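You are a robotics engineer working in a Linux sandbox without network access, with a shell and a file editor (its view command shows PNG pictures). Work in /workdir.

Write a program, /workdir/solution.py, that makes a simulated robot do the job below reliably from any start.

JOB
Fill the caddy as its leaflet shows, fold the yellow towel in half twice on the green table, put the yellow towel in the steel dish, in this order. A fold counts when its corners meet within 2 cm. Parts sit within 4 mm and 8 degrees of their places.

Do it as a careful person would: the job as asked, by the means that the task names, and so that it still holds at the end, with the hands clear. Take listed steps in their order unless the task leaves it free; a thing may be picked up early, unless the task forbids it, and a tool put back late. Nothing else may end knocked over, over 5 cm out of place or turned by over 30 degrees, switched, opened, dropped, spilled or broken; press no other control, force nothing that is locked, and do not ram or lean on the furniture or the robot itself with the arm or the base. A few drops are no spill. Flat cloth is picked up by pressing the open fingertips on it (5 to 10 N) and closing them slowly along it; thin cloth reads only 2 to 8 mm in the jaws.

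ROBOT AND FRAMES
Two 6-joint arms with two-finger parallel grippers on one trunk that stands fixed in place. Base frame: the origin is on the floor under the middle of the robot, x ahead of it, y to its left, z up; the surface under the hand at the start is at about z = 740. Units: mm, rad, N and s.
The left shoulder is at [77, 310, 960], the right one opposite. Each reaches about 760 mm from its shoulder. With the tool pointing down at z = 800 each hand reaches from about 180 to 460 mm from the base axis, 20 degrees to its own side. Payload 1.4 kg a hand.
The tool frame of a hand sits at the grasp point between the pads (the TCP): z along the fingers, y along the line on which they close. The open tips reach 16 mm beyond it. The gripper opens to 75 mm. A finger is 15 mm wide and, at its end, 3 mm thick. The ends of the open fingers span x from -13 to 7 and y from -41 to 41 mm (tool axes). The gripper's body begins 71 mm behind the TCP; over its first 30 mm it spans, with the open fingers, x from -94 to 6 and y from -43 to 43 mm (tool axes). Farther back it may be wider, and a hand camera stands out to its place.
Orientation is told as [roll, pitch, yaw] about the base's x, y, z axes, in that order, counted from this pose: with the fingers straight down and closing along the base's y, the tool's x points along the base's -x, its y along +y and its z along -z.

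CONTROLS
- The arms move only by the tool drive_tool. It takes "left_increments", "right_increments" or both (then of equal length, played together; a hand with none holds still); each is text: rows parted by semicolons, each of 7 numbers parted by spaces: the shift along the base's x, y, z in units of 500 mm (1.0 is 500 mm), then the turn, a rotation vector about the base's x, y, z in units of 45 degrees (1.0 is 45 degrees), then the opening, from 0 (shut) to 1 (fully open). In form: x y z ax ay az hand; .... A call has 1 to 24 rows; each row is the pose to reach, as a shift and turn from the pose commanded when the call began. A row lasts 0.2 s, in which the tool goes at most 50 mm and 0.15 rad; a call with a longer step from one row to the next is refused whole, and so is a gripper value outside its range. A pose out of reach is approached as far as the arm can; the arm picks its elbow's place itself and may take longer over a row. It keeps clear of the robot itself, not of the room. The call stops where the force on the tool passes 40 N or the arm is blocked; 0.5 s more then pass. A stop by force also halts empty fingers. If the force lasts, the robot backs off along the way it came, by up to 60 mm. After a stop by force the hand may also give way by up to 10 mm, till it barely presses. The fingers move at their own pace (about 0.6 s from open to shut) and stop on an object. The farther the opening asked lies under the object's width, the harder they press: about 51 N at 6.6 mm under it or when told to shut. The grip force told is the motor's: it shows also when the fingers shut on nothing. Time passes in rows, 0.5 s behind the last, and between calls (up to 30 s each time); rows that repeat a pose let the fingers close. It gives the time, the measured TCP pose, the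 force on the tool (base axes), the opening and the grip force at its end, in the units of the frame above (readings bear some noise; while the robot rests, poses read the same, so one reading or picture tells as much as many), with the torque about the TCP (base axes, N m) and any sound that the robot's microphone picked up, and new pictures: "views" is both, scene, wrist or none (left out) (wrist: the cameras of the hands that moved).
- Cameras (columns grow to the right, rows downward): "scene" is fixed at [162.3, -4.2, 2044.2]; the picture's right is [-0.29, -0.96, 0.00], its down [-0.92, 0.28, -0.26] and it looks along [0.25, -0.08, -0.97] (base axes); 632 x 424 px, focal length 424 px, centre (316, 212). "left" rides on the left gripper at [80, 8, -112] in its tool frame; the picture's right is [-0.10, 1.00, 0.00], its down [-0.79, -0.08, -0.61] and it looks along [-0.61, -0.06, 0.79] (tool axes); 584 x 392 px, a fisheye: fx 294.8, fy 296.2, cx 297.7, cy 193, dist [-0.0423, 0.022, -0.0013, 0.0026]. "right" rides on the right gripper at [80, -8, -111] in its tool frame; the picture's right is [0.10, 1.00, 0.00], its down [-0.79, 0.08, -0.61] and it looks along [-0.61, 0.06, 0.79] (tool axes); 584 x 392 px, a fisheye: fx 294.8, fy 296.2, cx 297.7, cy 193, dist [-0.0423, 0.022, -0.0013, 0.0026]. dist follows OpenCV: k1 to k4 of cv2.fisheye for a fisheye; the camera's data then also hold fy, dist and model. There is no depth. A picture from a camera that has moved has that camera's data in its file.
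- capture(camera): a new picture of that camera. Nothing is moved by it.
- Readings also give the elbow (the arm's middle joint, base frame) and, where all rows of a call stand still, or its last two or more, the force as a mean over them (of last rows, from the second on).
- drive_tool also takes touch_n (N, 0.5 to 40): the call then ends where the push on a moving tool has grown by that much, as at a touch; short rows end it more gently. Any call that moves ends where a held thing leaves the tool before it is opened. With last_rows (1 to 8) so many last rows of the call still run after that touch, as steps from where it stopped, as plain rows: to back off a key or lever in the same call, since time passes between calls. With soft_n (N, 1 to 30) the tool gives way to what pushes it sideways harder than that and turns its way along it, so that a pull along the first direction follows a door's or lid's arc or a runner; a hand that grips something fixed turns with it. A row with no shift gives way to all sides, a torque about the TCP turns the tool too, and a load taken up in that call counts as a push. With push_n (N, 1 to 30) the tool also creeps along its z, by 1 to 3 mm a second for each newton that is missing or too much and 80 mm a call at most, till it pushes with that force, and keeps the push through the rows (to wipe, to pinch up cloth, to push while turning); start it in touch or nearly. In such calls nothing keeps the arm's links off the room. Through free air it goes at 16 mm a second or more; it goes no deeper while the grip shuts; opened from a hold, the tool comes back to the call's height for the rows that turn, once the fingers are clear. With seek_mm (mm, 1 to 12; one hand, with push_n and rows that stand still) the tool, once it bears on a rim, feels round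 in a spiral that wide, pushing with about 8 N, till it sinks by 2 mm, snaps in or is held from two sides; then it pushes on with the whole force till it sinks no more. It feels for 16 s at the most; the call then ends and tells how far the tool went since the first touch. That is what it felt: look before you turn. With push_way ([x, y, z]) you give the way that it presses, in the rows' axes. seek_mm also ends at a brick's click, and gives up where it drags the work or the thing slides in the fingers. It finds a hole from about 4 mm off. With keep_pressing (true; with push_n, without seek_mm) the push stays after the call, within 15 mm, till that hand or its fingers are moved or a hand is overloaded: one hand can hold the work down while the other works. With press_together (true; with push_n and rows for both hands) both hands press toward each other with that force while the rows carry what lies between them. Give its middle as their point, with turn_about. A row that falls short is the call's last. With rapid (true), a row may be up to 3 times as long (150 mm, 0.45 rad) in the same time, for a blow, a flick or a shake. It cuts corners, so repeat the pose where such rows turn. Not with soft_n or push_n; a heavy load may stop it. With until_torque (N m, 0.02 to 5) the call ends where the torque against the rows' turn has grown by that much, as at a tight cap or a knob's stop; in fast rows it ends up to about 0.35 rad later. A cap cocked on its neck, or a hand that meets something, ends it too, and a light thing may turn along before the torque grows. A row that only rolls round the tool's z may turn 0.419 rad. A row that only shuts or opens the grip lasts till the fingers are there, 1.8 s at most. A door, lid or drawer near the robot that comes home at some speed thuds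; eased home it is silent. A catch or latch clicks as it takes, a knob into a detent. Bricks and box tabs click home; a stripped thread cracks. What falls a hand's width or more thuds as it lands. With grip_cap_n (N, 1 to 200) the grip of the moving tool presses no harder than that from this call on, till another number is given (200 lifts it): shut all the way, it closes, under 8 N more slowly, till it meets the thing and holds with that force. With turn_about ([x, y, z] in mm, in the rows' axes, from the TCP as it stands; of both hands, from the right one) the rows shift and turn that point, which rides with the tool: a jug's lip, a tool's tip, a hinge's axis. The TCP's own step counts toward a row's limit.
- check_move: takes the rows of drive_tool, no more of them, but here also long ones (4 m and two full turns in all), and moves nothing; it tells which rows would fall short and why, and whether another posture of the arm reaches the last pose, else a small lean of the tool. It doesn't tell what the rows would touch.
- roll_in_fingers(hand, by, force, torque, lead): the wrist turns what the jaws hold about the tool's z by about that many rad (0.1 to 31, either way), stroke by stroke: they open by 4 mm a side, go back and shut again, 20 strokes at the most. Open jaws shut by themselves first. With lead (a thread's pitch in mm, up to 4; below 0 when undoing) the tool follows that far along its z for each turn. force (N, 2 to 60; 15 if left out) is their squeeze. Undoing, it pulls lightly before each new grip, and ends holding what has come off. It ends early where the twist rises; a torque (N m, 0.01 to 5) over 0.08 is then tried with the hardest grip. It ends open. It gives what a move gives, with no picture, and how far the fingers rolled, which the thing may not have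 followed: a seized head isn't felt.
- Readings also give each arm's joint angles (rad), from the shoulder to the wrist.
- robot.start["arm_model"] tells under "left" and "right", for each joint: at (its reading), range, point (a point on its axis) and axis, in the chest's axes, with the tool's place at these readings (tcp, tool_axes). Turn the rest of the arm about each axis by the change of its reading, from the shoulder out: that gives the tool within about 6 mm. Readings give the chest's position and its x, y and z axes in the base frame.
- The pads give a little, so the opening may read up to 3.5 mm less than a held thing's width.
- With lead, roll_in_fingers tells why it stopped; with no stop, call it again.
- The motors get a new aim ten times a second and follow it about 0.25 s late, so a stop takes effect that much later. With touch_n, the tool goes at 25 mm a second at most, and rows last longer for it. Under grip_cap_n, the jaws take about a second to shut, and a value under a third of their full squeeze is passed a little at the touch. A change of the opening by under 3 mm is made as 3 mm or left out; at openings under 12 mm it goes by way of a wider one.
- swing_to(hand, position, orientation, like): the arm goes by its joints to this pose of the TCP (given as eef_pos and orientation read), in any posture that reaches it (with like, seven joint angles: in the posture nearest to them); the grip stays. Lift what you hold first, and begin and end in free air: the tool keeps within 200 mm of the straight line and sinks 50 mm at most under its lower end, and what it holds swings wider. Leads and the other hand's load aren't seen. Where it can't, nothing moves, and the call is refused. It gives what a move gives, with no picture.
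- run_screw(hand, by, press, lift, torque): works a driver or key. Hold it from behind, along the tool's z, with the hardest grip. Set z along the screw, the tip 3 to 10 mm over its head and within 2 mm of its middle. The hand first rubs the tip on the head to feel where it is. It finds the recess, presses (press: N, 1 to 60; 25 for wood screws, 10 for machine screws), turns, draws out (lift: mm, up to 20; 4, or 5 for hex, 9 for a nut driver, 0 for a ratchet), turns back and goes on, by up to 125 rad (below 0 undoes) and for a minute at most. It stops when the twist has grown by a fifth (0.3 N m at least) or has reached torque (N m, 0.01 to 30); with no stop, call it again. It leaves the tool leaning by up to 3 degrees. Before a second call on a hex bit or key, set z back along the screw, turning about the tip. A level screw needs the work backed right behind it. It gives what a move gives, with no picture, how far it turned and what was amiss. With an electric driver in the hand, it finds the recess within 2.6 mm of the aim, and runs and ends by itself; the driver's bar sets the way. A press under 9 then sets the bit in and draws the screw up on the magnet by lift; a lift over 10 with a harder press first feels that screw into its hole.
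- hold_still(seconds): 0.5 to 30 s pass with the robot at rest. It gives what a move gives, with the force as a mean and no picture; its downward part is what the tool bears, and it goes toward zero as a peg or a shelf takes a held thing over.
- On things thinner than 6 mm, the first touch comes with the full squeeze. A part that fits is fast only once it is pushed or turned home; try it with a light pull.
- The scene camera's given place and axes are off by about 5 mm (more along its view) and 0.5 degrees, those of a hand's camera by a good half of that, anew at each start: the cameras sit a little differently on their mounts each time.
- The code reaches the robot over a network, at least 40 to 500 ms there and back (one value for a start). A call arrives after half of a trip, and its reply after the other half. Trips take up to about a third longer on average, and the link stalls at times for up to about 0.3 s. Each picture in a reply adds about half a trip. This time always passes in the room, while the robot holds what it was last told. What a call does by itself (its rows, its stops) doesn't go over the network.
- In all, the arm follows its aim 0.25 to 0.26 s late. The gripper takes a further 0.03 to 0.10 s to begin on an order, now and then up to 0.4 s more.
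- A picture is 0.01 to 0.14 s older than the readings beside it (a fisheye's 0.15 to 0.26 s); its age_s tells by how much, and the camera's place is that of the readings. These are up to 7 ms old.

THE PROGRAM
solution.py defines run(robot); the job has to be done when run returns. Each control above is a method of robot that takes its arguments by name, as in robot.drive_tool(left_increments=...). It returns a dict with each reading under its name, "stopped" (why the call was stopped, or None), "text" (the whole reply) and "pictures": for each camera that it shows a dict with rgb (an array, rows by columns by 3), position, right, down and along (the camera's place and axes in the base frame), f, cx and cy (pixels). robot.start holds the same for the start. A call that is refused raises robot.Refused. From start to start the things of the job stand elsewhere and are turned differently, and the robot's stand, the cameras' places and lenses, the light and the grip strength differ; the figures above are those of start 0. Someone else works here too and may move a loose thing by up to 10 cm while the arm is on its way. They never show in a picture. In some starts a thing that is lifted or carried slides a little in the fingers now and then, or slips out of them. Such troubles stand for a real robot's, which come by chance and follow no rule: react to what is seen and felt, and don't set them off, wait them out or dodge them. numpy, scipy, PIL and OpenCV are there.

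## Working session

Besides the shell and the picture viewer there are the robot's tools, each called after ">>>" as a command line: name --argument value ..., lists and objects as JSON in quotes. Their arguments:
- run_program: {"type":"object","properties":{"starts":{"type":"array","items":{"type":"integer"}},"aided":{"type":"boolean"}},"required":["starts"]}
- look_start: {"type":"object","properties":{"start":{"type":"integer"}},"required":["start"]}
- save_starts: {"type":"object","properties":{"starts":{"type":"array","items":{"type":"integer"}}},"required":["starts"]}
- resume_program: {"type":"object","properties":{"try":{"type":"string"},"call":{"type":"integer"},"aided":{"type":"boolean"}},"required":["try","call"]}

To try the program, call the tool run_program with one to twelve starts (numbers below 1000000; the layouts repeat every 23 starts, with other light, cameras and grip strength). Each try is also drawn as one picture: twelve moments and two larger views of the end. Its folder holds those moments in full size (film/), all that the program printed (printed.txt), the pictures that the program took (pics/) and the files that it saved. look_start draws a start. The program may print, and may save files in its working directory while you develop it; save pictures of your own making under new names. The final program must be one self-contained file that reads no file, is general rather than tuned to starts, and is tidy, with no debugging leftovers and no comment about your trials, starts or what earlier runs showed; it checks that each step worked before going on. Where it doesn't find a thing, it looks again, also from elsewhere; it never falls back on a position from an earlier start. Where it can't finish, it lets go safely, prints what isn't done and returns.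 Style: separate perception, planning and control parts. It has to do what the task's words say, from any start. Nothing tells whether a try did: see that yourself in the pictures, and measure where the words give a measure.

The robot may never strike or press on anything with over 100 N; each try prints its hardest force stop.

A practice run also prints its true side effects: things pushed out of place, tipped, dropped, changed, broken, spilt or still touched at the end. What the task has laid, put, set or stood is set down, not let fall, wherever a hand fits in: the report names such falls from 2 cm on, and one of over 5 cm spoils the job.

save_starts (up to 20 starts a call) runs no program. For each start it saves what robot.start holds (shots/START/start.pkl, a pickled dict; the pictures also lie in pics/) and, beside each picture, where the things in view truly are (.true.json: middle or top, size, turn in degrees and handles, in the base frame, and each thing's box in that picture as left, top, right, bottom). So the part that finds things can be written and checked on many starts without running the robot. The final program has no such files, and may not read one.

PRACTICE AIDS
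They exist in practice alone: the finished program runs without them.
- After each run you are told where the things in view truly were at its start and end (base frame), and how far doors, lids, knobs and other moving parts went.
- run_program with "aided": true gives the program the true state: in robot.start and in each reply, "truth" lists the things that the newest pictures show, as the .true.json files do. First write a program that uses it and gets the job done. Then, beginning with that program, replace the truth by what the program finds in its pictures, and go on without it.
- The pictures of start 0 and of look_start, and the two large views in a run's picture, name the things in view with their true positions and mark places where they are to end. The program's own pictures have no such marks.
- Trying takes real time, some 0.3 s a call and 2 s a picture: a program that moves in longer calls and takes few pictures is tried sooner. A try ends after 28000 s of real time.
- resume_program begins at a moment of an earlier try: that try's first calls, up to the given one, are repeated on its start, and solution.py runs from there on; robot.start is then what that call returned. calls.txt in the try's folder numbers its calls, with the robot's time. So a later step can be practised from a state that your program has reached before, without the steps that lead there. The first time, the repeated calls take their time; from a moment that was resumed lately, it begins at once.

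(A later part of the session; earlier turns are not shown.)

>>> run_program --starts '[106,107,108,109,110,111,112,113,114,115,116,117]' --aided false

```text
start 106: the program ran to its end; ended at 1651 s after 933 calls; force stops 0; side effects: none; picture: runs/088_start106/film.png
truly, at the start (base frame, mm): wooden caddy middle [201.0, -19.0, 752.0], turned 96.0 degrees; lather bowl middle [320.0, 158.0, 761.0], turned 25.0 degrees; lather brush middle [344.0, 312.0, 785.0], turned -39.0 degrees; wax stick middle [240.0, 292.0, 768.0], turned -128.0 degrees; aftershave flask middle [471.0, 215.0, 785.0], turned 92.0 degrees; talc shaker middle [400.0, 38.0, 777.0], turned 2.0 degrees; beard oil middle [481.0, 153.0, 772.0], turned -158.0 degrees; soap cake middle [487.0, 40.0, 753.0], turned 115.0 degrees; bowl lid middle [471.0, 341.0, 753.0], turned -55.0 degrees; yellow towel middle [356.0, -201.0, 762.0], its own corners [[370.0, -135.0, 743.0], [262.0, -251.0, 749.0], [379.0, -366.0, 743.0], [443.0, -157.0, 743.0]], 31% lying open; green table top [460.0, -150.0, 740.0], turned -90.0 degrees; steel dish top [295.0, -535.0, 744.0], turned -90.0 degrees; caddy leaflet middle [658.0, 73.0, 873.0], turned -88.0 degrees
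truly, at the end (base frame, mm): wooden caddy middle [231.0, 266.0, 752.0], turned 94.0 degrees; lather brush middle [212.0, 261.0, 792.0], turned -106.0 degrees; wax stick middle [262.0, 263.0, 775.0], turned -139.0 degrees; aftershave flask middle [210.0, 308.0, 792.0], turned 28.0 degrees; talc shaker middle [242.0, 353.0, 784.0], turned -11.0 degrees; beard oil middle [262.0, 309.0, 779.0], turned 154.0 degrees; bowl lid middle [247.0, 201.0, 796.0], turned -124.0 degrees; yellow towel middle [507.0, -133.0, 761.0], its own corners [[475.0, -82.0, 775.0], [366.0, -96.0, 766.0], [351.0, -186.0, 747.0], [623.0, -204.0, 743.0]], 31% lying open; green table top [460.0, -150.0, 740.0], turned -90.0 degrees; steel dish top [295.0, -535.0, 744.0], turned -90.0 degrees; steel dish middle [295.0, -535.0, 755.0], turned -90.0 degrees
Trying again: the left hand does not get hold of the towel's corner.
Giving up: the towel does not come right.
Not done: fold the towel once, fold the towel a second time, put the towel in the dish.

start 107: the program ran to its end; ended at 1716 s after 840 calls; force stops 0; side effects: none; picture: runs/088_start107/film.png
truly, at the start (base frame, mm): wooden caddy middle [374.0, 254.0, 752.0], turned -79.0 degrees; lather bowl middle [343.0, 448.0, 761.0], turned 41.0 degrees; lather brush middle [421.0, 66.0, 785.0], turned 125.0 degrees; wax stick middle [521.0, 258.0, 768.0], turned 171.0 degrees; aftershave flask middle [526.0, 46.0, 785.0], turned -23.0 degrees; talc shaker middle [635.0, 168.0, 777.0], turned -42.0 degrees; beard oil middle [582.0, 418.0, 772.0], turned -24.0 degrees; soap cake middle [613.0, 253.0, 753.0], turned 76.0 degrees; bowl lid middle [502.0, 383.0, 753.0], turned 168.0 degrees; yellow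 towel middle [436.0, -116.0, 759.0], its own corners [[441.0, -46.0, 743.0], [350.0, -175.0, 748.0], [481.0, -281.0, 743.0], [525.0, -75.0, 743.0]], 34% lying open; green table top [560.0, -100.0, 740.0], turned -90.0 degrees; steel dish top [395.0, -485.0, 744.0], turned -90.0 degrees; steel dish middle [395.0, -485.0, 755.0], turned -90.0 degrees
truly, at the end (base frame, mm): wooden caddy middle [372.0, 269.0, 752.0], turned -82.0 degrees; lather brush middle [390.0, 277.0, 792.0], turned 104.0 degrees; wax stick middle [341.0, 269.0, 775.0], turned 163.0 degrees; aftershave flask middle [395.0, 229.0, 792.0], turned -26.0 degrees; talc shaker middle [368.0, 182.0, 784.0], turned -55.0 degrees; beard oil middle [344.0, 224.0, 779.0], turned -14.0 degrees; bowl lid middle [350.0, 332.0, 796.0], turned 122.0 degrees; yellow towel middle [560.0, -106.0, 745.0], its own corners [[726.0, -256.0, 751.0], [674.0, 45.0, 769.0], [431.0, -74.0, 749.0], [464.0, -318.0, 744.0]], 82% lying open; green table top [560.0, -100.0, 740.0], turned -90.0 degrees; steel dish top [395.0, -485.0, 744.0], turned -90.0 degrees; steel dish middle [395.0, -485.0, 755.0], turned -90.0 degrees; label feeder middle [441.0, 880.0, 777.0], turned -90.0 degrees
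Trying again: the lid does not go into its seat.
Giving up: the towel does not come right.
Not done: fold the towel once, fold the towel a second time, put the towel in the dish.

start 108: the program ran to its end; ended at 616 s after 357 calls; force stops 0; side effects: none; picture: runs/088_start108/film.png
truly, at the start (base frame, mm): wooden caddy middle [343.0, 300.0, 752.0], turned -99.0 degrees; lather bowl middle [453.0, 485.0, 761.0], turned 120.0 degrees; lather brush middle [513.0, 222.0, 785.0], turned -112.0 degrees; wax stick middle [617.0, 63.0, 768.0], turned 41.0 degrees; aftershave flask middle [581.0, 125.0, 785.0], turned 159.0 degrees; talc shaker middle [537.0, 483.0, 777.0], turned -149.0 degrees; beard oil middle [621.0, 320.0, 772.0], turned 56.0 degrees; soap cake middle [485.0, 286.0, 753.0], turned 12.0 degrees; bowl lid middle [476.0, 384.0, 753.0], turned -8.0 degrees; yellow towel middle [498.0, -118.0, 758.0], its own corners [[487.0, -35.0, 759.0], [389.0, -146.0, 749.0], [490.0, -291.0, 743.0], [566.0, -112.0, 745.0]], 37% lying open; steel dish top [445.0, -435.0, 744.0], turned -90.0 degrees
truly, at the end (base frame, mm): wooden caddy middle [343.0, 300.0, 752.0], turned -99.0 degrees; lather bowl middle [341.0, 368.0, 768.0], turned 112.0 degrees; lather brush middle [364.0, 302.0, 792.0], turned -73.0 degrees; wax stick middle [315.0, 308.0, 775.0], turned 75.0 degrees; aftershave flask middle [353.0, 255.0, 792.0], turned -165.0 degrees; talc shaker middle [313.0, 218.0, 784.0], turned 172.0 degrees; beard oil middle [302.0, 265.0, 779.0], turned 105.0 degrees; bowl lid middle [341.0, 368.0, 796.0], turned -6.0 degrees; yellow towel middle [453.0, -425.0, 757.0], its own corners [[553.0, -373.0, 769.0], [554.0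, -370.0, 755.0], [556.0, -372.0, 749.0], [557.0, -385.0, 747.0]], 26% lying open; green table top [610.0, -50.0, 740.0], turned -90.0 degrees; steel dish top [445.0, -435.0, 744.0], turned -90.0 degrees; steel dish middle [445.0, -435.0, 755.0], turned -90.0 degrees
Done.

start 109: the program ran to its end; ended at 1675 s after 860 calls; force stops 0; side effects: none; picture: runs/088_start109/film.png
truly, at the start (base frame, mm): wooden caddy middle [381.0, -35.0, 752.0], turned -87.0 degrees; lather bowl middle [511.0, 116.0, 761.0], turned -164.0 degrees; lather brush middle [507.0, 44.0, 785.0], turned 5.0 degrees; wax stick middle [591.0, 170.0, 768.0], turned 122.0 degrees; aftershave flask middle [585.0, 37.0, 785.0], turned -54.0 degrees; talc shaker middle [350.0, 304.0, 777.0], turned 86.0 degrees; beard oil middle [383.0, 142.0, 772.0], turned 6.0 degrees; soap cake middle [489.0, -97.0, 753.0], turned -133.0 degrees; bowl lid middle [558.0, 279.0, 753.0], turned -129.0 degrees; yellow towel middle [474.0, -293.0, 758.0], its own corners [[482.0, -204.0, 749.0], [371.0, -317.0, 748.0], [458.0, -457.0, 743.0], [583.0, -288.0, 743.0]], 34% lying open; green table top [560.0, -250.0, 740.0], turned -90.0 degrees; steel dish top [395.0, -635.0, 744.0], turned -90.0 degrees; label feeder middle [441.0, 730.0, 777.0], turned -90.0 degrees
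truly, at the end (base frame, mm): wooden caddy middle [383.0, 204.0, 752.0], turned -91.0 degrees; lather bowl middle [373.0, 271.0, 768.0], turned -128.0 degrees; lather brush middle [403.0, 208.0, 792.0], turned -14.0 degrees; wax stick middle [354.0, 209.0, 775.0], turned 82.0 degrees; aftershave flask middle [399.0, 160.0, 792.0], turned -66.0 degrees; talc shaker middle [365.0, 117.0, 784.0], turned 28.0 degrees; beard oil middle [348.0, 164.0, 779.0], turned -26.0 degrees; bowl lid middle [373.0, 271.0, 796.0], turned -174.0 degrees; yellow towel middle [534.0, -154.0, 750.0], its own corners [[412.0, -188.0, 754.0], [734.0, -176.0, 760.0], [639.0, -322.0, 766.0], [316.0, -112.0, 748.0]], 52% lying open; green table top [560.0, -250.0, 740.0], turned -90.0 degrees; steel dish top [395.0, -635.0, 744.0], turned -90.0 degrees; steel dish middle [395.0, -635.0, 755.0], turned -90.0 degrees
truly, parts that move: mailer right inner wall turns from 90 (shut) to 0 (open) degrees: -0 at the start, -0 to -0 on the way, -0 at the end; mailer right wall top turns from 90 (shut) to 0 (open) degrees: -0 at the start, -0 to -0 on the way, -0 at the end
Trying again: the hem's other corner does not lie free.
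Trying again: the left hand cannot get at the towel.
Trying again: the left hand does not get hold of the towel's corner.
Trying again: the left hand was stopped on its way.
Giving up: the towel does not come right.
Not done: fold the towel once, fold the towel a second time, put the towel in the dish.

start 110: the program ran to its end; ended at 704 s after 403 calls; force stops 0; side effects: none; picture: runs/088_start110/film.png
truly, at the start (base frame, mm): wooden caddy middle [363.0, 275.0, 752.0], turned -94.0 degrees; lather bowl middle [385.0, 475.0, 761.0], turned -1.0 degrees; lather brush middle [382.0, 99.0, 785.0], turned -61.0 degrees; wax stick middle [587.0, 254.0, 768.0], turned -68.0 degrees; aftershave flask middle [584.0, 383.0, 785.0], turned -60.0 degrees; talc shaker middle [458.0, 382.0, 777.0], turned -14.0 degrees; beard oil middle [489.0, 189.0, 772.0], turned 61.0 degrees; soap cake middle [456.0, 113.0, 753.0], turned -165.0 degrees; bowl lid middle [554.0, 477.0, 753.0], turned -31.0 degrees; yellow towel middle [507.0, -69.0, 760.0], its own corners [[478.0, 16.0, 743.0], [418.0, -129.0, 748.0], [547.0, -229.0, 743.0], [587.0, -39.0, 743.0]], 33% lying open; green table top [560.0, -50.0, 740.0], turned -90.0 degrees; steel dish top [395.0, -435.0, 744.0], turned -90.0 degrees; label feeder middle [441.0, 930.0, 777.0], turned -90.0 degrees
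truly, at the end (base frame, mm): wooden caddy middle [363.0, 275.0, 752.0], turned -94.0 degrees; lather brush middle [384.0, 279.0, 792.0], turned 13.0 degrees; aftershave flask middle [377.0, 230.0, 792.0], turned -52.0 degrees; talc shaker middle [341.0, 189.0, 784.0], turned -48.0 degrees; beard oil middle [326.0, 237.0, 779.0], turned 62.0 degrees; bowl lid middle [354.0, 341.0, 796.0], turned -42.0 degrees; yellow towel middle [402.0, -423.0, 757.0], its own corners [[498.0, -363.0, 758.0], [496.0, -373.0, 771.0], [501.0, -383.0, 747.0], [505.0, -368.0, 755.0]], 26% lying open; green table top [560.0, -50.0, 740.0], turned -90.0 degrees; steel dish top [395.0, -436.0, 744.0], turned -90.0 degrees; steel dish middle [395.0, -436.0, 755.0], turned -90.0 degrees
Trying again: the right hand does not get hold of the towel's corner.
Done.

start 111: the program ran to its end; ended at 1747 s after 981 calls; force stops 0; side effects: none; picture: runs/088_start111/film.png
truly, at the start (base frame, mm): wooden caddy middle [300.0, 267.0, 752.0], turned -77.0 degrees; lather bowl middle [355.0, 507.0, 761.0], turned 136.0 degrees; lather brush middle [576.0, 234.0, 785.0], turned -72.0 degrees; wax stick middle [585.0, 124.0, 768.0], turned 155.0 degrees; aftershave flask middle [536.0, 348.0, 785.0], turned 148.0 degrees; talc shaker middle [576.0, 468.0, 777.0], turned -25.0 degrees; beard oil middle [578.0, 66.0, 772.0], turned 171.0 degrees; soap cake middle [460.0, 545.0, 753.0], turned -144.0 degrees; bowl lid middle [451.0, 357.0, 753.0], turned 177.0 degrees; yellow towel middle [523.0, -22.0, 758.0], its own corners [[524.0, 49.0, 743.0], [439.0, -87.0, 748.0], [570.0, -183.0, 743.0], [609.0, 15.0, 743.0]], 35% lying open; steel dish top [395.0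, -385.0, 744.0], turned -90.0 degrees; caddy leaflet middle [747.0, 293.0, 873.0], turned -92.0 degrees; steel dish middle [395.0, -385.0, 755.0], turned -90.0 degrees
truly, at the end (base frame, mm): wooden caddy middle [300.0, 267.0, 752.0], turned -77.0 degrees; lather bowl middle [275.0, 328.0, 768.0], turned 109.0 degrees; lather brush middle [318.0, 275.0, 792.0], turned -85.0 degrees; wax stick middle [270.0, 265.0, 775.0], turned 104.0 degrees; aftershave flask middle [326.0, 227.0, 792.0], turned 112.0 degrees; talc shaker middle [304.0, 178.0, 784.0], turned -83.0 degrees; beard oil middle [276.0, 220.0, 779.0], turned 115.0 degrees; bowl lid middle [275.0, 328.0, 796.0], turned 147.0 degrees; yellow towel middle [409.0, -375.0, 757.0], its own corners [[510.0, -323.0, 749.0], [510.0, -338.0, 747.0], [505.0, -329.0, 763.0], [507.0, -315.0, 753.0]], 27% lying open; green table top [560.0, 0.0, 740.0], turned -90.0 degrees; steel dish top [395.0, -389.0, 744.0], turned -90.0 degrees; steel dish middle [395.0, -389.0, 755.0], turned -90.0 degrees
Trying again: the left hand does not get hold of the towel's corner.
Trying again: the left hand does not get hold of the towel's corner.
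Trying again: the left hand does not get hold of the towel's corner.
Trying again: the left hand was stopped on its way.
Done.

start 112: the program ran to its end; ended at 1610 s after 937 calls; force stops 0; side effects: none; picture: runs/088_start112/film.png
truly, at the start (base frame, mm): wooden caddy middle [281.0, 131.0, 752.0], turned -91.0 degrees; lather bowl middle [632.0, 151.0, 761.0], turned 4.0 degrees; lather brush middle [424.0, -7.0, 785.0], turned -164.0 degrees; wax stick middle [628.0, -31.0, 768.0], turned 149.0 degrees; aftershave flask middle [424.0, 231.0, 785.0], turned -164.0 degrees; talc shaker middle [607.0, 38.0, 777.0], turned -172.0 degrees; beard oil middle [349.0, 280.0, 772.0], turned -171.0 degrees; soap cake middle [468.0, 95.0, 753.0], turned 67.0 degrees; bowl lid middle [627.0, 366.0, 753.0], turned -85.0 degrees; yellow towel middle [418.0, -132.0, 758.0], its own corners [[415.0, -70.0, 743.0], [340.0, -211.0, 749.0], [490.0, -287.0, 743.0], [500.0, -80.0, 743.0]], 35% lying open; green table top [560.0, -150.0, 740.0], turned -90.0 degrees; steel dish top [395.0, -535.0, 744.0], turned -90.0 degrees
truly, at the end (base frame, mm): wooden caddy middle [288.0, 261.0, 752.0], turned -92.0 degrees; lather brush middle [308.0, 264.0, 792.0], turned 171.0 degrees; wax stick middle [259.0, 265.0, 775.0], turned -155.0 degrees; aftershave flask middle [305.0, 215.0, 792.0], turned 163.0 degrees; talc shaker middle [270.0, 173.0, 784.0], turned 146.0 degrees; beard oil middle [252.0, 221.0, 779.0], turned 141.0 degrees; bowl lid middle [277.0, 328.0, 796.0], turned -165.0 degrees; yellow towel middle [386.0, -535.0, 756.0], its own corners [[486.0, -483.0, 753.0], [482.0, -487.0, 747.0], [488.0, -498.0, 764.0], [488.0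, -479.0, 763.0]], 27% lying open; green table top [560.0, -150.0, 740.0], turned -90.0 degrees; steel dish top [395.0, -535.0, 744.0], turned -90.0 degrees; steel dish middle [395.0, -535.0, 755.0], turned -90.0 degrees; label feeder middle [441.0, 830.0, 777.0], turned -90.0 degrees
Trying again: the left hand does not get hold of the towel's corner.
Done.

start 113: the program ran to its end; ended at 1692 s after 837 calls; force stops 0; side effects: none; picture: runs/088_start113/film.png
truly, at the start (base frame, mm): wooden caddy middle [292.0, 138.0, 752.0], turned -81.0 degrees; lather bowl middle [388.0, 316.0, 761.0], turned 86.0 degrees; lather brush middle [448.0, 122.0, 785.0], turned 49.0 degrees; wax stick middle [407.0, 28.0, 768.0], turned 94.0 degrees; aftershave flask middle [590.0, 125.0, 785.0], turned 165.0 degrees; talc shaker middle [536.0, 60.0, 777.0], turned -18.0 degrees; beard oil middle [608.0, 265.0, 772.0], turned -174.0 degrees; soap cake middle [510.0, 186.0, 753.0], turned -7.0 degrees; bowl lid middle [531.0, 269.0, 753.0], turned -59.0 degrees; yellow towel middle [463.0, -144.0, 759.0], its own corners [[495.0, -80.0, 743.0], [361.0, -169.0, 752.0], [439.0, -304.0, 743.0], [578.0, -139.0, 745.0]], 33% lying open; green table top [560.0, -150.0, 740.0], turned -90.0 degrees; steel dish top [395.0, -535.0, 744.0], turned -90.0 degrees
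truly, at the end (base frame, mm): wooden caddy middle [299.0, 265.0, 752.0], turned -91.0 degrees; lather bowl middle [288.0, 331.0, 768.0], turned 47.0 degrees; lather brush middle [319.0, 268.0, 792.0], turned 17.0 degrees; wax stick middle [269.0, 270.0, 775.0], turned 83.0 degrees; aftershave flask middle [316.0, 222.0, 792.0], turned 135.0 degrees; talc shaker middle [282.0, 178.0, 784.0], turned -50.0 degrees; beard oil middle [266.0, 224.0, 779.0], turned 103.0 degrees; bowl lid middle [288.0, 330.0, 796.0], turned -90.0 degrees; yellow towel middle [503.0, -82.0, 744.0], its own corners [[347.0, -262.0, 744.0], [408.0, 129.0, 743.0], [649.0, 97.0, 745.0], [614.0, -287.0, 743.0]], 95% lying open; green table top [560.0, -150.0, 740.0], turned -90.0 degrees; steel dish top [395.0, -535.0, 744.0], turned -90.0 degrees; steel dish middle [395.0, -535.0, 755.0], turned -90.0 degrees; label feeder middle [441.0, 830.0, 777.0], turned -90.0 degrees
Giving up: the towel does not come right.
Not done: fold the towel once, fold the towel a second time, put the towel in the dish.

start 114: the program ran to its end; ended at 1400 s after 807 calls; force stops 0; side effects: none; picture: runs/088_start114/film.png
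truly, at the start (base frame, mm): wooden caddy middle [292.0, 184.0, 752.0], turned -94.0 degrees; lather bowl middle [426.0, 239.0, 761.0], turned -109.0 degrees; lather brush middle [296.0, 348.0, 785.0], turned 107.0 degrees; wax stick middle [540.0, 314.0, 768.0], turned -31.0 degrees; aftershave flask middle [548.0, 180.0, 785.0], turned 121.0 degrees; talc shaker middle [604.0, 251.0, 777.0], turned -4.0 degrees; beard oil middle [400.0, -29.0, 772.0], turned 95.0 degrees; soap cake middle [496.0, 65.0, 753.0], turned -105.0 degrees; bowl lid middle [519.0, 379.0, 753.0], turned 173.0 degrees; yellow towel middle [501.0, -202.0, 758.0], its own corners [[474.0, -119.0, 756.0], [400.0, -251.0, 749.0], [522.0, -372.0, 743.0], [580.0, -185.0, 743.0]], 38% lying open; green table top [560.0, -150.0, 740.0], turned -90.0 degrees; steel dish top [395.0, -535.0, 744.0], turned -90.0 degrees; label feeder middle [441.0, 830.0, 777.0], turned -90.0 degrees
truly, at the end (base frame, mm): wooden caddy middle [297.0, 266.0, 752.0], turned -90.0 degrees; lather bowl middle [286.0, 332.0, 768.0], turned -108.0 degrees; lather brush middle [318.0, 268.0, 792.0], turned 45.0 degrees; wax stick middle [266.0, 270.0, 775.0], turned -57.0 degrees; aftershave flask middle [314.0, 222.0, 792.0], turned 90.0 degrees; talc shaker middle [281.0, 179.0, 784.0], turned -54.0 degrees; beard oil middle [263.0, 226.0, 779.0], turned 104.0 degrees; bowl lid middle [286.0, 332.0, 796.0], turned 155.0 degrees; yellow towel middle [392.0, -528.0, 756.0], its own corners [[494.0, -483.0, 754.0], [492.0, -486.0, 747.0], [501.0, -499.0, 761.0], [497.0, -476.0, 762.0]], 28% lying open; green table top [560.0, -150.0, 740.0], turned -90.0 degrees; steel dish top [395.0, -536.0, 744.0], turned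 -90.0 degrees; steel dish middle [395.0, -536.0, 755.0], turned -90.0 degrees; label feeder middle [441.0, 830.0, 777.0], turned -90.0 degrees
Done.

start 115: the program ran to its end; ended at 1564 s after 783 calls; force stops 0; side effects: none; picture: runs/088_start115/film.png
truly, at the start (base frame, mm): wooden caddy middle [334.0, 149.0, 752.0], turned -96.0 degrees; lather bowl middle [417.0, 373.0, 761.0], turned -16.0 degrees; lather brush middle [556.0, 195.0, 785.0], turned 5.0 degrees; wax stick middle [612.0, -77.0, 768.0], turned -128.0 degrees; aftershave flask middle [515.0, 263.0, 785.0], turned 12.0 degrees; talc shaker middle [639.0, 294.0, 777.0], turned -107.0 degrees; beard oil middle [645.0, 29.0, 772.0], turned 129.0 degrees; soap cake middle [424.0, -49.0, 753.0], turned 31.0 degrees; bowl lid middle [453.0, 175.0, 753.0], turned -81.0 degrees; yellow towel middle [457.0, -196.0, 761.0], its own corners [[446.0, -112.0, 746.0], [368.0, -255.0, 748.0], [489.0, -355.0, 743.0], [538.0, -161.0, 743.0]], 32% lying open; green table top [610.0, -150.0, 740.0], turned -90.0 degrees; steel dish top [445.0, -535.0, 744.0], turned -90.0 degrees
truly, at the end (base frame, mm): wooden caddy middle [343.0, 261.0, 752.0], turned -91.0 degrees; lather brush middle [362.0, 265.0, 792.0], turned -34.0 degrees; wax stick middle [313.0, 264.0, 775.0], turned -84.0 degrees; aftershave flask middle [359.0, 216.0, 792.0], turned -28.0 degrees; talc shaker middle [324.0, 174.0, 784.0], turned -145.0 degrees; beard oil middle [307.0, 220.0, 779.0], turned 165.0 degrees; bowl lid middle [332.0, 326.0, 796.0], turned -76.0 degrees; yellow towel middle [441.0, -529.0, 756.0], its own corners [[546.0, -488.0, 752.0], [546.0, -495.0, 747.0], [549.0,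 -504.0, 764.0], [553.0, -486.0, 761.0]], 27% lying open; green table top [610.0, -150.0, 740.0], turned -90.0 degrees; steel dish top [445.0, -535.0, 744.0], turned -90.0 degrees; steel dish middle [445.0, -535.0, 755.0], turned -90.0 degrees; label feeder middle [491.0, 830.0, 777.0], turned -90.0 degrees
Trying again: the oil is not where it was.
Trying again: the right hand does not get hold of the towel's corner.
Done.

start 116: the program ran to its end; ended at 1415 s after 834 calls; force stops 0; side effects: none; picture: runs/088_start116/film.png
truly, at the start (base frame, mm): wooden caddy middle [309.0, 180.0, 752.0], turned -78.0 degrees; lather bowl middle [487.0, 249.0, 761.0], turned 110.0 degrees; lather brush middle [465.0, -29.0, 785.0], turned 94.0 degrees; wax stick middle [561.0, 193.0, 768.0], turned 100.0 degrees; aftershave flask middle [567.0, 126.0, 785.0], turned -138.0 degrees; talc shaker middle [569.0, -48.0, 777.0], turned -23.0 degrees; beard oil middle [420.0, 159.0, 772.0], turned 154.0 degrees; soap cake middle [384.0, -2.0, 753.0], turned -22.0 degrees; bowl lid middle [522.0, 345.0, 753.0], turned 145.0 degrees; yellow towel middle [526.0, -230.0, 760.0], its own corners [[513.0, -151.0, 743.0], [453.0, -301.0, 745.0], [591.0, -372.0, 743.0], [607.0, -180.0, 743.0]], 30% lying open; green table top [560.0, -200.0, 740.0], turned -90.0 degrees; steel dish top [395.0, -585.0, 744.0], turned -90.0 degrees; label feeder middle [441.0, 780.0, 777.0], turned -90.0 degrees
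truly, at the end (base frame, mm): wooden caddy middle [306.0, 255.0, 752.0], turned -86.0 degrees; lather brush middle [325.0, 261.0, 792.0], turned 102.0 degrees; wax stick middle [275.0, 258.0, 775.0], turned 75.0 degrees; aftershave flask middle [326.0, 213.0, 792.0], turned -158.0 degrees; talc shaker middle [295.0, 167.0, 784.0], turned 0.0 degrees; beard oil middle [273.0, 213.0, 779.0], turned 129.0 degrees; bowl lid middle [290.0, 320.0, 796.0], turned 117.0 degrees; yellow towel middle [409.0, -582.0, 756.0], its own corners [[512.0, -549.0, 747.0], [506.0, -530.0, 747.0], [521.0, -535.0, 752.0], [508.0, -542.0, 774.0]], 27% lying open; green table top [560.0, -200.0, 740.0], turned -90.0 degrees; steel dish top [395.0, -586.0, 744.0], turned -90.0 degrees; steel dish middle [395.0, -586.0, 755.0], turned -90.0 degrees
Trying again: the right hand does not get hold of the towel's corner.
Trying again: the left hand does not get hold of the towel's corner.
Done.

start 117: the program ran to its end; ended at 317 s after 207 calls; force stops 0; side effects: none; picture: runs/088_start117/film.png
truly, at the start (base frame, mm): wooden caddy middle [283.0, 381.0, 752.0], turned -86.0 degrees; lather bowl middle [460.0, 121.0, 761.0], turned 58.0 degrees; lather brush middle [609.0, 392.0, 785.0], turned 142.0 degrees; wax stick middle [381.0, 330.0, 768.0], turned -40.0 degrees; aftershave flask middle [372.0, 179.0, 785.0], turned 4.0 degrees; talc shaker middle [450.0, 227.0, 777.0], turned -47.0 degrees; beard oil middle [610.0, 101.0, 772.0], turned -171.0 degrees; soap cake middle [438.0, 490.0, 753.0], turned 62.0 degrees; bowl lid middle [594.0, 517.0, 753.0], turned -39.0 degrees; yellow towel middle [476.0, -36.0, 758.0], its own corners [[421.0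, 38.0, 748.0], [397.0, -118.0, 749.0], [562.0, -187.0, 743.0], [539.0, 10.0, 743.0]], 36% lying open; green table top [560.0, 0.0, 740.0], turned -90.0 degrees; steel dish top [395.0, -385.0, 744.0], turned -90.0 degrees; steel dish middle [395.0, -385.0, 755.0], turned -90.0 degrees
truly, at the end (base frame, mm): wooden caddy middle [281.0, 351.0, 752.0], turned -87.0 degrees; lather bowl middle [265.0, 416.0, 768.0], turned 116.0 degrees; lather brush middle [609.0, 392.0, 785.0], turned 142.0 degrees; wax stick middle [250.0, 354.0, 775.0], turned -24.0 degrees; aftershave flask middle [340.0, 113.0, 758.0], turned 56.0 degrees; talc shaker middle [269.0, 263.0, 784.0], turned -44.0 degrees; beard oil middle [250.0, 308.0, 779.0], turned -60.0 degrees; bowl lid middle [265.0, 415.0, 796.0], turned 17.0 degrees; yellow towel middle [476.0, -36.0, 758.0], its own corners [[421.0, 38.0, 748.0], [397.0, -118.0, 749.0], [562.0, -187.0, 743.0], [539.0, 10.0, 743.0]], 36% lying open; steel dish top [395.0, -385.0, 744.0], turned -90.0 degrees; steel dish middle [395.0, -385.0, 755.0], turned -90.0 degrees
Trying again: the flask is not over its seat.
Trying again: the flask is not over its seat.
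Trying again: the flask is not over its seat.
Trying again: the flask is not over its seat.
Trying again: the flask is not over its seat.
Trying again: the flask is not over its seat.
Trying again: the flask is not over its seat.
Giving up: the flask does not get into the caddy.
Not done: put the flask in the caddy, put the brush in the caddy, fold the towel once, fold the towel a second time, put the towel in the dish.
```

```bash
cd /workdir
sed -i 's/^ROBOT_SECONDS, REAL_SECONDS = .*/ROBOT_SECONDS, REAL_SECONDS = 7500.0, 22000.0/' src/i_towel.py && python w/build.py && cp w/built.py solution.py; diff w/solution_088.py solution.py; ls runs/088_start117 runs/088_start117/film; ls runs/088_start117/pics | tail -40 | tr '\n' ' '; tail -5 runs/088_start117/calls.txt | cut -c1-300; cat runs/088_start117/pics/$(ls runs/088_start117/pics | grep json | tail -1) | head -c 600; sed -n '/def put(/,/def push_caddy/p' src/h_caddy.py
```

```text
ONLY LOG d_scene 91
3828 lines; longest 139
3388c3388
< ROBOT_SECONDS, REAL_SECONDS = 1900.0, 5300.0
---
> ROBOT_SECONDS, REAL_SECONDS = 7500.0, 22000.0
runs/088_start117:
calls.txt
film
film.png
pics
printed.txt
solution.py

runs/088_start117/film:
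00_0s.png
01_17s.png
02_48s.png
03_72s.png
04_89s.png
05_106s.png
06_127s.png
07_152s.png
08_183s.png
09_229s.png
10_272s.png
11_317s.png
149_left.json 149_left.png 155_left.json 155_left.png 159_left.json 159_left.png 163_left.json 163_left.png 168_left.json 168_left.png 172_left.json 172_left.png 177_left.json 177_left.png 181_left.json 181_left.png 187_left.json 187_left.png 191_left.json 191_left.png 197_left.json 197_left.png 201_left.json 201_left.png 206_left.json 206_left.png 211_left.json 211_left.png 216_left.json 216_left.png 221_left.json 221_left.png 226_left.json 226_left.png 230_left.json 230_left.png 235_left.json 235_left.png 240_left.json 240_left.png 203 309.0 s drive_tool
204 311.0 s drive_tool
205 312.1 s hold_still
206 312.1 s capture
207 316.9 s drive_tool
{"position": [282.3, 166.7, 965.3], "right": [0.6428, 0.7655, 0.0273], "down": [0.57, -0.5019, 0.6506], "along": [0.5118, -0.4026, -0.7589], "f": 294.8, "cx": 297.7, "cy": 193.0, "fy": 296.2, "dist": [-0.0423, 0.022, -0.0013, 0.0026], "model": "fisheye", "age_s": 0.231}    def put(self, side, name):
        scene, load = self.scene, self.operator.loads[side]
        stop = self.planner.place(side, name, load.grip)
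        if stop is None:
            self.set_down(side, name)
            raise Trouble(f"the {name} has to be taken anew")
        seat = scene.seat(name).p[2] + stop.shortfall
        mouth = CADDY_TOP if SEATS[name][0] == name else scene.seat("bowl").p[2] + SHAPES["bowl"].height
        lift = 25.0 if self.foot(side)[2] < CADDY_TOP + 5.0 else 0.0
        note('place', name, stop.shortfall, stop.opening, stop.merit)
        try:
            self.operator.go(side, stop.pose.shifted((mouth + HOVER - seat) * UP), lift=lift)
        finally:
            self.check_load(side)
        offsets = [np.zeros(3)] * 2 + [1.8 * heading(k * math.pi / 2) for k in (0, 2, 1, 3)]
        if not any(self.enter(side, name, mouth, mouth - seat, offset) for offset in offsets):
            self.set_down(side, name)
            raise Trouble(f"the {name} does not go into its seat")
        scene.seated[name] = seat_in_caddy(name)
        if not self.check_seat(name, self.release(side, stop, scene.seat(name))):
            raise Trouble(f"the {name} does not sit in its seat")

    def set_down(self, side, name):
        """Stand the part on a free spot of the table."""
        load = self.operator.loads[side]
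        stop = self.planner.set_down(side, name, load.grip)
        if stop is None:
            raise Trouble(f"there is no place for the {name}")
        self.operator.go(side, stop.pose.shifted(HOVER * UP), lift=20.0 if self.foot(side)[2] < CADDY_TOP else 0.0)
        self.check_load(side)
        view = self.operator.look(side)
        self.measure_grip(side, view)
        spot = view.slack.to_world((stop.pose @ load.grip).p)
        spot[2] = view.slack.to_world(at_height(spot, TABLE_Z))[2]
        goal = self.upright(side, spot)
        self.rig.play(side, rocked(goal, spot, np.linspace(HOVER - 3.0, -2.0, 8), np.linspace(0.02, 0.0, 8)))
        self.release(side, stop, Pose(at_height(self.foot(side), TABLE_Z), np.eye(3)))

    def pull_caddy(self, side, hand, shift):
        """Take the empty caddy by the wall at its end and slide it along the table."""
        rig, calibration = self.rig, self.scene.calibration
        planned = calibration.caddy
        self.operator.park(other(side))
        self.operator.go(side, hand.shifted(30.0 * UP), 42.0)
        view = self.operator.look(side, expect_caddy=True)
        hand = view.slack @ calibration.caddy @ planned.inverse() @ hand
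        if np.linalg.norm((hand.p - rig.hand(side).p)[:2]) > 12.0:
            raise Trouble("the caddy has been moved")
        rig.play(side, rocked(hand, hand.p, np.linspace(26.0, 0.0, 9), np.linspace(0.03, 0.0, 9)))
        rig.grip({side: 0.0}, 4)
        start = rig.hand(side).p
        note('pull', shift, rig.arms[side].width, hand.twist_to(rig.hand(side))[:3])
        if 14.0 < rig.arms[side].width < 27.0:
            rig.move(side, hand.shifted(shift + 1.5 * UP), step=6.0, rest=2)
            calibration.state[calibration.CADDY][:2] += (rig.hand(side).p - start)[:2]
        calibration.loosen_caddy(6.0)
        rig.play(side, [rig.hand(side)] * 3, [42.0])
        self.operator.rise(side, 50.0)
        self.operator.look(side, expect_caddy=True)
        note('pulled', calibration.state[calibration.CADDY])

    def make_room(self):
        """Slide the caddy out from under the robot's plate, if its holes lie too near that."""
        for _ in range(3):
            pull = self.planner.caddy_pull()
            if pull is None:
                return
            try:
                self.pull_caddy(*pull)
            except Trouble as trouble:
                print(f"Trying again: {trouble}.")

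    def push_caddy(self, side, first, last):
```

View /workdir/runs/088_start117/film.png

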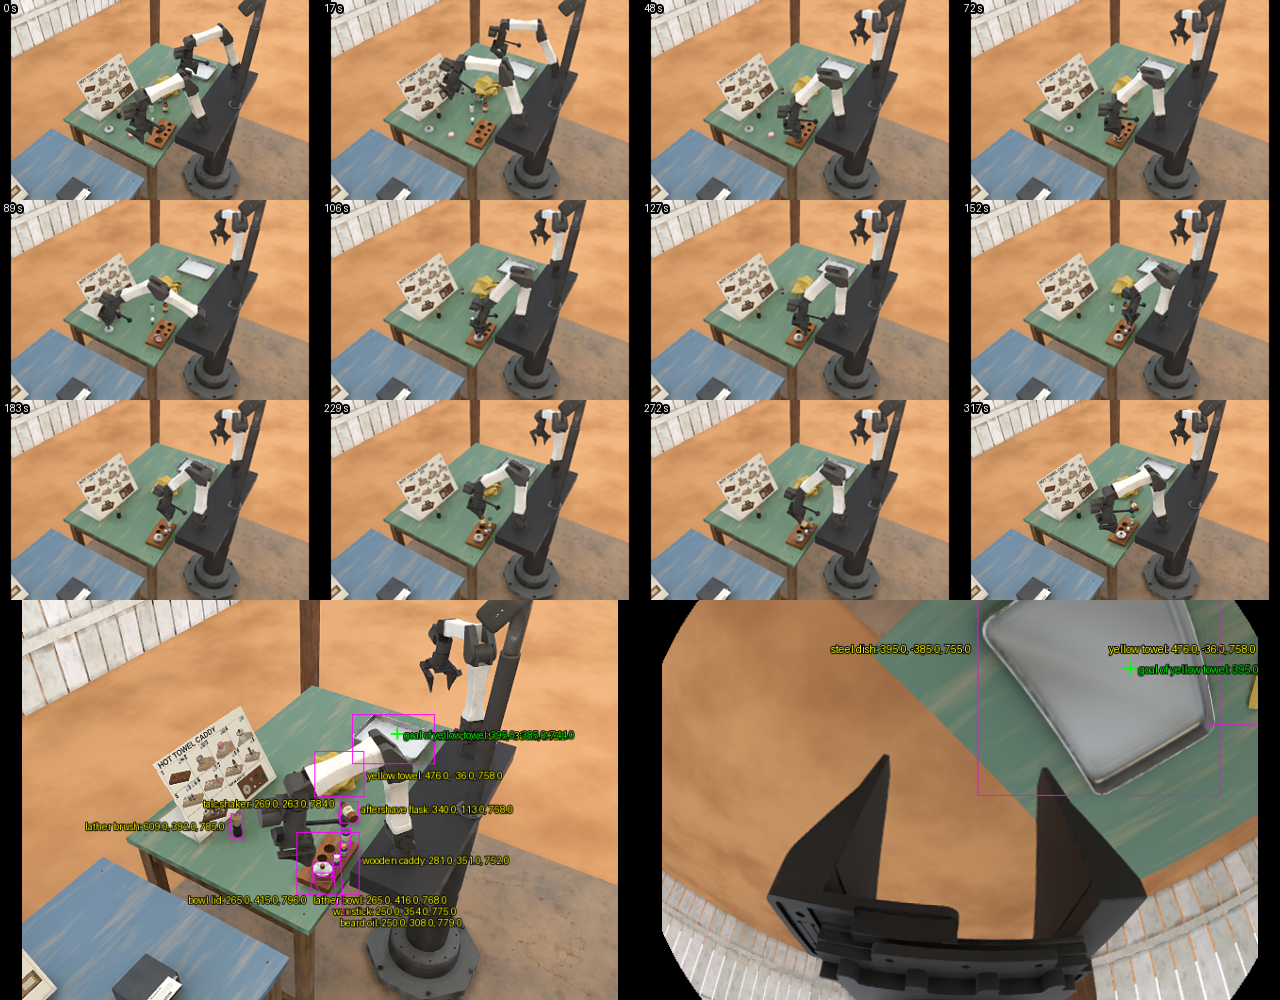

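```bash
cd /workdir; sed -n 40,150p src/h_caddy.py
```

```text
            return scene.find_part(name, views, scene.free_feet(views, last.pose.p, 190.0))

        scene, last, views = self.scene, self.scene.things.get(name), []
        round_about = Grid((-90.0, -90.0), (90.0, 90.0), 90.0).points(0.0).reshape(-1, 3)
        for side in sorted(SIDES, key=lambda side: np.linalg.norm(self.rig.kinematics[side].base - last.pose.p)) if last else ():
            if is_found(side, last.pose.p + round_about, (260.0, 330.0)):
                part = scene.things[name]
                if not part.is_lying or is_found(side, part.pose.p + round_about / 2, (200.0, 260.0)):
                    return
        for _ in range(surveys):
            self.operator.survey()
            if name not in scene.lost:
                return

    def pick(self, side, name, stop):
        rig, scene, planned = self.rig, self.scene, self.scene.things[name]
        self.operator.park(other(side))
        self.operator.go(side, stop.above, stop.opening)
        view = self.operator.look(side)
        part, share = fit_part([view], scene.things[name], planned.play(4.0, 1.0, 0.005), scene.hidden(name, "towel"))
        note('sight', name, share, part.pose.p, planned.pose.p, view.shows_caddy)
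        if share < 0.4:
            scene.lost.add(name)
            raise Trouble(f"the {name} is not where it was")
        scene.things[name] = part
        above, goal = (view.slack @ part.pose @ planned.pose.inverse() @ pose for pose in (stop.above, stop.pose))
        if np.linalg.norm(part.pose.p - planned.pose.p) > 8.0 or scene.lost or self.space.clearance(
                side, view.slack.inverse() @ goal, stop.opening, ignore=(name, "towel", "bowl", "arm")) < 0.5:
            raise Trouble(f"things have been moved near the {name}")
        if np.linalg.norm((above.p - rig.hand(side).p)[:2]) > 3.0:
            rig.move(side, above)
        steps = straight(above, goal, 14.0)
        rig.play(side, steps[:-1] + rocked(goal, goal.p, np.linspace(4.0, 0.0, 7), np.linspace(0.03, 0.0, 7)))
        miss = goal.twist_to(rig.hand(side))[:3]
        if np.linalg.norm(miss) > 5.0:
            scene.lost.add(name)
            raise Trouble(f"the fingers have not got round the {name}")
        rig.drive({}, {side: [grip_width(name) + 3.0, grip_width(name) - 3.0, 0.0, 0.0]})
        note('gripped', name, rig.arms[side].width, miss)
        if not self.holds(side, name):
            rig.grip({side: stop.opening}, 2)
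            scene.lost.add(name)
            raise Trouble(f"the fingers have missed the {name}")
        scene.handled.add(name)
        grip = rig.hand(side).inverse() @ view.slack @ scene.things.pop(name).pose
        self.operator.loads[side] = Load(name, grip.shifted((0.0, -grip.to_world(GRIPS[name][1] * UP)[1], 0.0)))
        if not isinstance(part.shape, ShinyShape):
            self.measure_grip(side, self.operator.look(side), 0.3)
        if part.is_lying:
            self.operator.rise(side, 60.0)

    def measure_grip(self, side, view, slide=0.6):
        """Measure how the part sits in the fingers, in which it may have slid."""
        load = self.operator.loads[side]
        part = load.solid(view.tool)
        lever = np.eye(6)
        lever[:3, 3:] = -skew(part.pose.p - view.tool.to_world((0.0, 0.0, 8.0)))
        axes = np.kron(np.eye(2), np.column_stack([np.cross(view.tool.R[:, 1], UP), view.tool.R[:, 1], UP]))
        fits = []
        for scale, handicap in ((1.0, 0.0), (3.0, 0.06), (8.0, 0.1)):
            spread = np.diag(np.square([1.2 * scale, 0.8, slide * scale, 0.008, 0.018 * scale, 1e-4]))
            fitted, share = fit_part([view], part, lever @ axes @ spread @ axes.T @ lever.T, hidden_by([]),
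                                     (3.0 * scale, 1.5 * scale + 2.0, 3.0, 2.0))
            note('  grip', scale, share, axes.T @ part.pose.twist_to(fitted.pose) * [1, 1, 1, 57, 57, 57], view.shows_caddy)
            fits.append((share - handicap, fitted))
            if share > 0.8 and scale == 1.0:
                break
        share, fitted = max(fits, key=lambda fit: fit[0])
        if share > 0.3:
            load.grip = view.tool.inverse() @ fitted.pose

    def upright(self, side, foot):
        """The hand's pose, turned as it is now, that holds its part upright with the foot at this point."""
        grip = self.operator.loads[side].grip
        part = self.rig.hand(side) @ grip
        return Pose(foot, rot(np.cross(part.R[:, 2], UP)) @ part.R) @ grip.inverse()

    def check_load(self, side):
        """Make sure that the part is still in the fingers."""
        load = self.operator.loads[side]
        if not self.holds(side, load.name):
            self.scene.things[load.name] = Solid.standing(load.shape, self.foot(side))
            self.scene.lost.add(load.name)
            self.operator.loads[side] = None
            raise Trouble(f"the {load.name} has slipped out of the fingers")

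    def enter(self, side, name, mouth, depth, offset):
        """Lower the part by sight through the mouth of its seat and `depth` farther; tells whether it went in."""
        rig = self.rig
        view = self.operator.look(side, expect_caddy=True)
        self.check_load(side)
        self.measure_grip(side, view)
        middle = view.slack.to_world(at_height(self.scene.seat(name).p, mouth)) + offset
        note('hover', name, self.foot(side) - middle, view.shows_caddy)
        if view.shows_caddy is False:
            self.scene.lost.add("caddy")
        if view.shows_caddy is False or np.linalg.norm((self.foot(side) - middle)[:2]) > 14.0:
            raise Trouble(f"the {name} is not over its seat")
        goal = self.upright(side, middle)
        heights = [HOVER - 2.0, 7.0, *np.linspace(5.0, -3.0, 14), -4.5, -6.0, -min(depth, 7.0) - 1.0]
        rig.play(side, rocked(goal, middle, heights, [0.02, *np.linspace(0.045, 0.0, 16), 0.0, 0.0]))
        self.scene.calibration.loosen_caddy(1.0)
        sunk = middle[2] - self.foot(side)[2]
        note('enter', name, self.foot(side) - middle, rig.arms[side].force)
        if depth > 7.0 and sunk > 3.0:
            heights = np.linspace(-8.0, -depth - (name != "soap"), 4 + int(depth / 8))
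            rig.play(side, rocked(goal, middle, [*heights, heights[-1]], np.linspace(0.02, 0.0, len(heights) + 1)))
            sunk = middle[2] - self.foot(side)[2]
            note('down', name, self.foot(side) - middle, rig.arms[side].force)
        if sunk > depth - (2.5 if depth < 7.0 else 5.0):
            return True
```

```bash
cd /workdir; python - <<'E'
import cv2,glob,numpy as np
fs=sorted(glob.glob('runs/088_start117/pics/*_left.png'))[-24:]
ims=[]
for f in fs:
    im=cv2.resize(cv2.imread(f),None,fx=.5,fy=.5); cv2.putText(im,f.split('/')[-1][:3],(4,16),0,.6,(0,0,255),2); ims.append(im)
cv2.imwrite('w/a.png',np.vstack([np.hstack(ims[i:i+6]) for i in range(0,24,6)]))
rows=[]
for s in (106,107,109,113):
    ims=[]
    for f in sorted(glob.glob(f'runs/088_start{s}/film/*.png'))[2:]:
        im=cv2.imread(f); h,w=im.shape[:2]; im=cv2.resize(im[int(.12*h):int(.72*h),int(.25*w):int(.75*w)],(190,160)); cv2.putText(im,f'{s} '+f.split('/')[-1][3:-4],(2,12),0,.45,(0,0,255),1); ims.append(im)
    rows.append(np.hstack(ims))
cv2.imwrite('w/b.png',np.vstack(rows))
E
sed -n '/def fill/,$p' src/h_caddy.py; sed -n 1,38p src/h_caddy.py; sed -n '/def look(/,/def view/p' src/g_moves.py; grep -n "shows_caddy" src/b_calib.py src/d_scene.py src/g_moves.py
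```

```text
    def fill(self):
        self.make_room()
        for name in SEATS:
            self.install(name)
from g_moves import *  # build: drop

# ======================================================================================
# Control: filling the caddy
# ======================================================================================
HOVER = 12.0


def rocked(hand, pivot, heights, angles):
    """Poses that lift the hand by these heights while it rocks round a point by these angles.

    The rocking keeps every joint sliding, so that friction does not hold the hand off its line.
    """
    about = Pose(pivot, np.eye(3))
    return [Pose(pivot + height * UP, rot(angle * heading(1.3 * k))) @ about.inverse() @ hand
            for k, (height, angle) in enumerate(zip(heights, angles))]


class CaddyWork:
    """Puts the parts into the caddy one by one, watching each from the pick to its seat."""

    def __init__(self, operator):
        self.operator, self.rig, self.scene, self.space = operator, operator.rig, operator.scene, operator.space
        self.planner = TransferPlanner(self.space)

    def foot(self, side):
        return (self.rig.hand(side) @ self.operator.loads[side].grip).p

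    def holds(self, side, name):
        return abs(self.rig.arms[side].width - grip_width(name) + 2.0) < (9.0 if name == "brush" else 5.0)

    def locate(self, name, surveys):
        """Look for a part that is not where it was: round its last place first, then all over the table."""
        def is_found(side, points, heights):
            try:
                self.operator.park(other(side))
                views.append(self.operator.view(side, points, heights, [view.camera.pose.p for view in views]))
            except Trouble:
    def look(self, side, expect_caddy=False):
        """A view from the hand, placed exactly; the scene learns from it."""
        view = self.rig.picture(side)
        held = [load.solid(self.rig.hand(hand)) for hand, load in self.loads.items() if load]
        view.shows_caddy = self.scene.align(view, held)
        if view.shows_caddy is False and expect_caddy:
            view.shows_caddy = self.scene.find_caddy([view], held)
        self.scene.check_parts(view, held)
        return view

    def view(self, side, points, heights, avoid=(), expect_caddy=False):
src/g_moves.py:80:        view.shows_caddy = self.scene.align(view, held)
src/g_moves.py:81:        if view.shows_caddy is False and expect_caddy:
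src/g_moves.py:82:            view.shows_caddy = self.scene.find_caddy([view], held)
```

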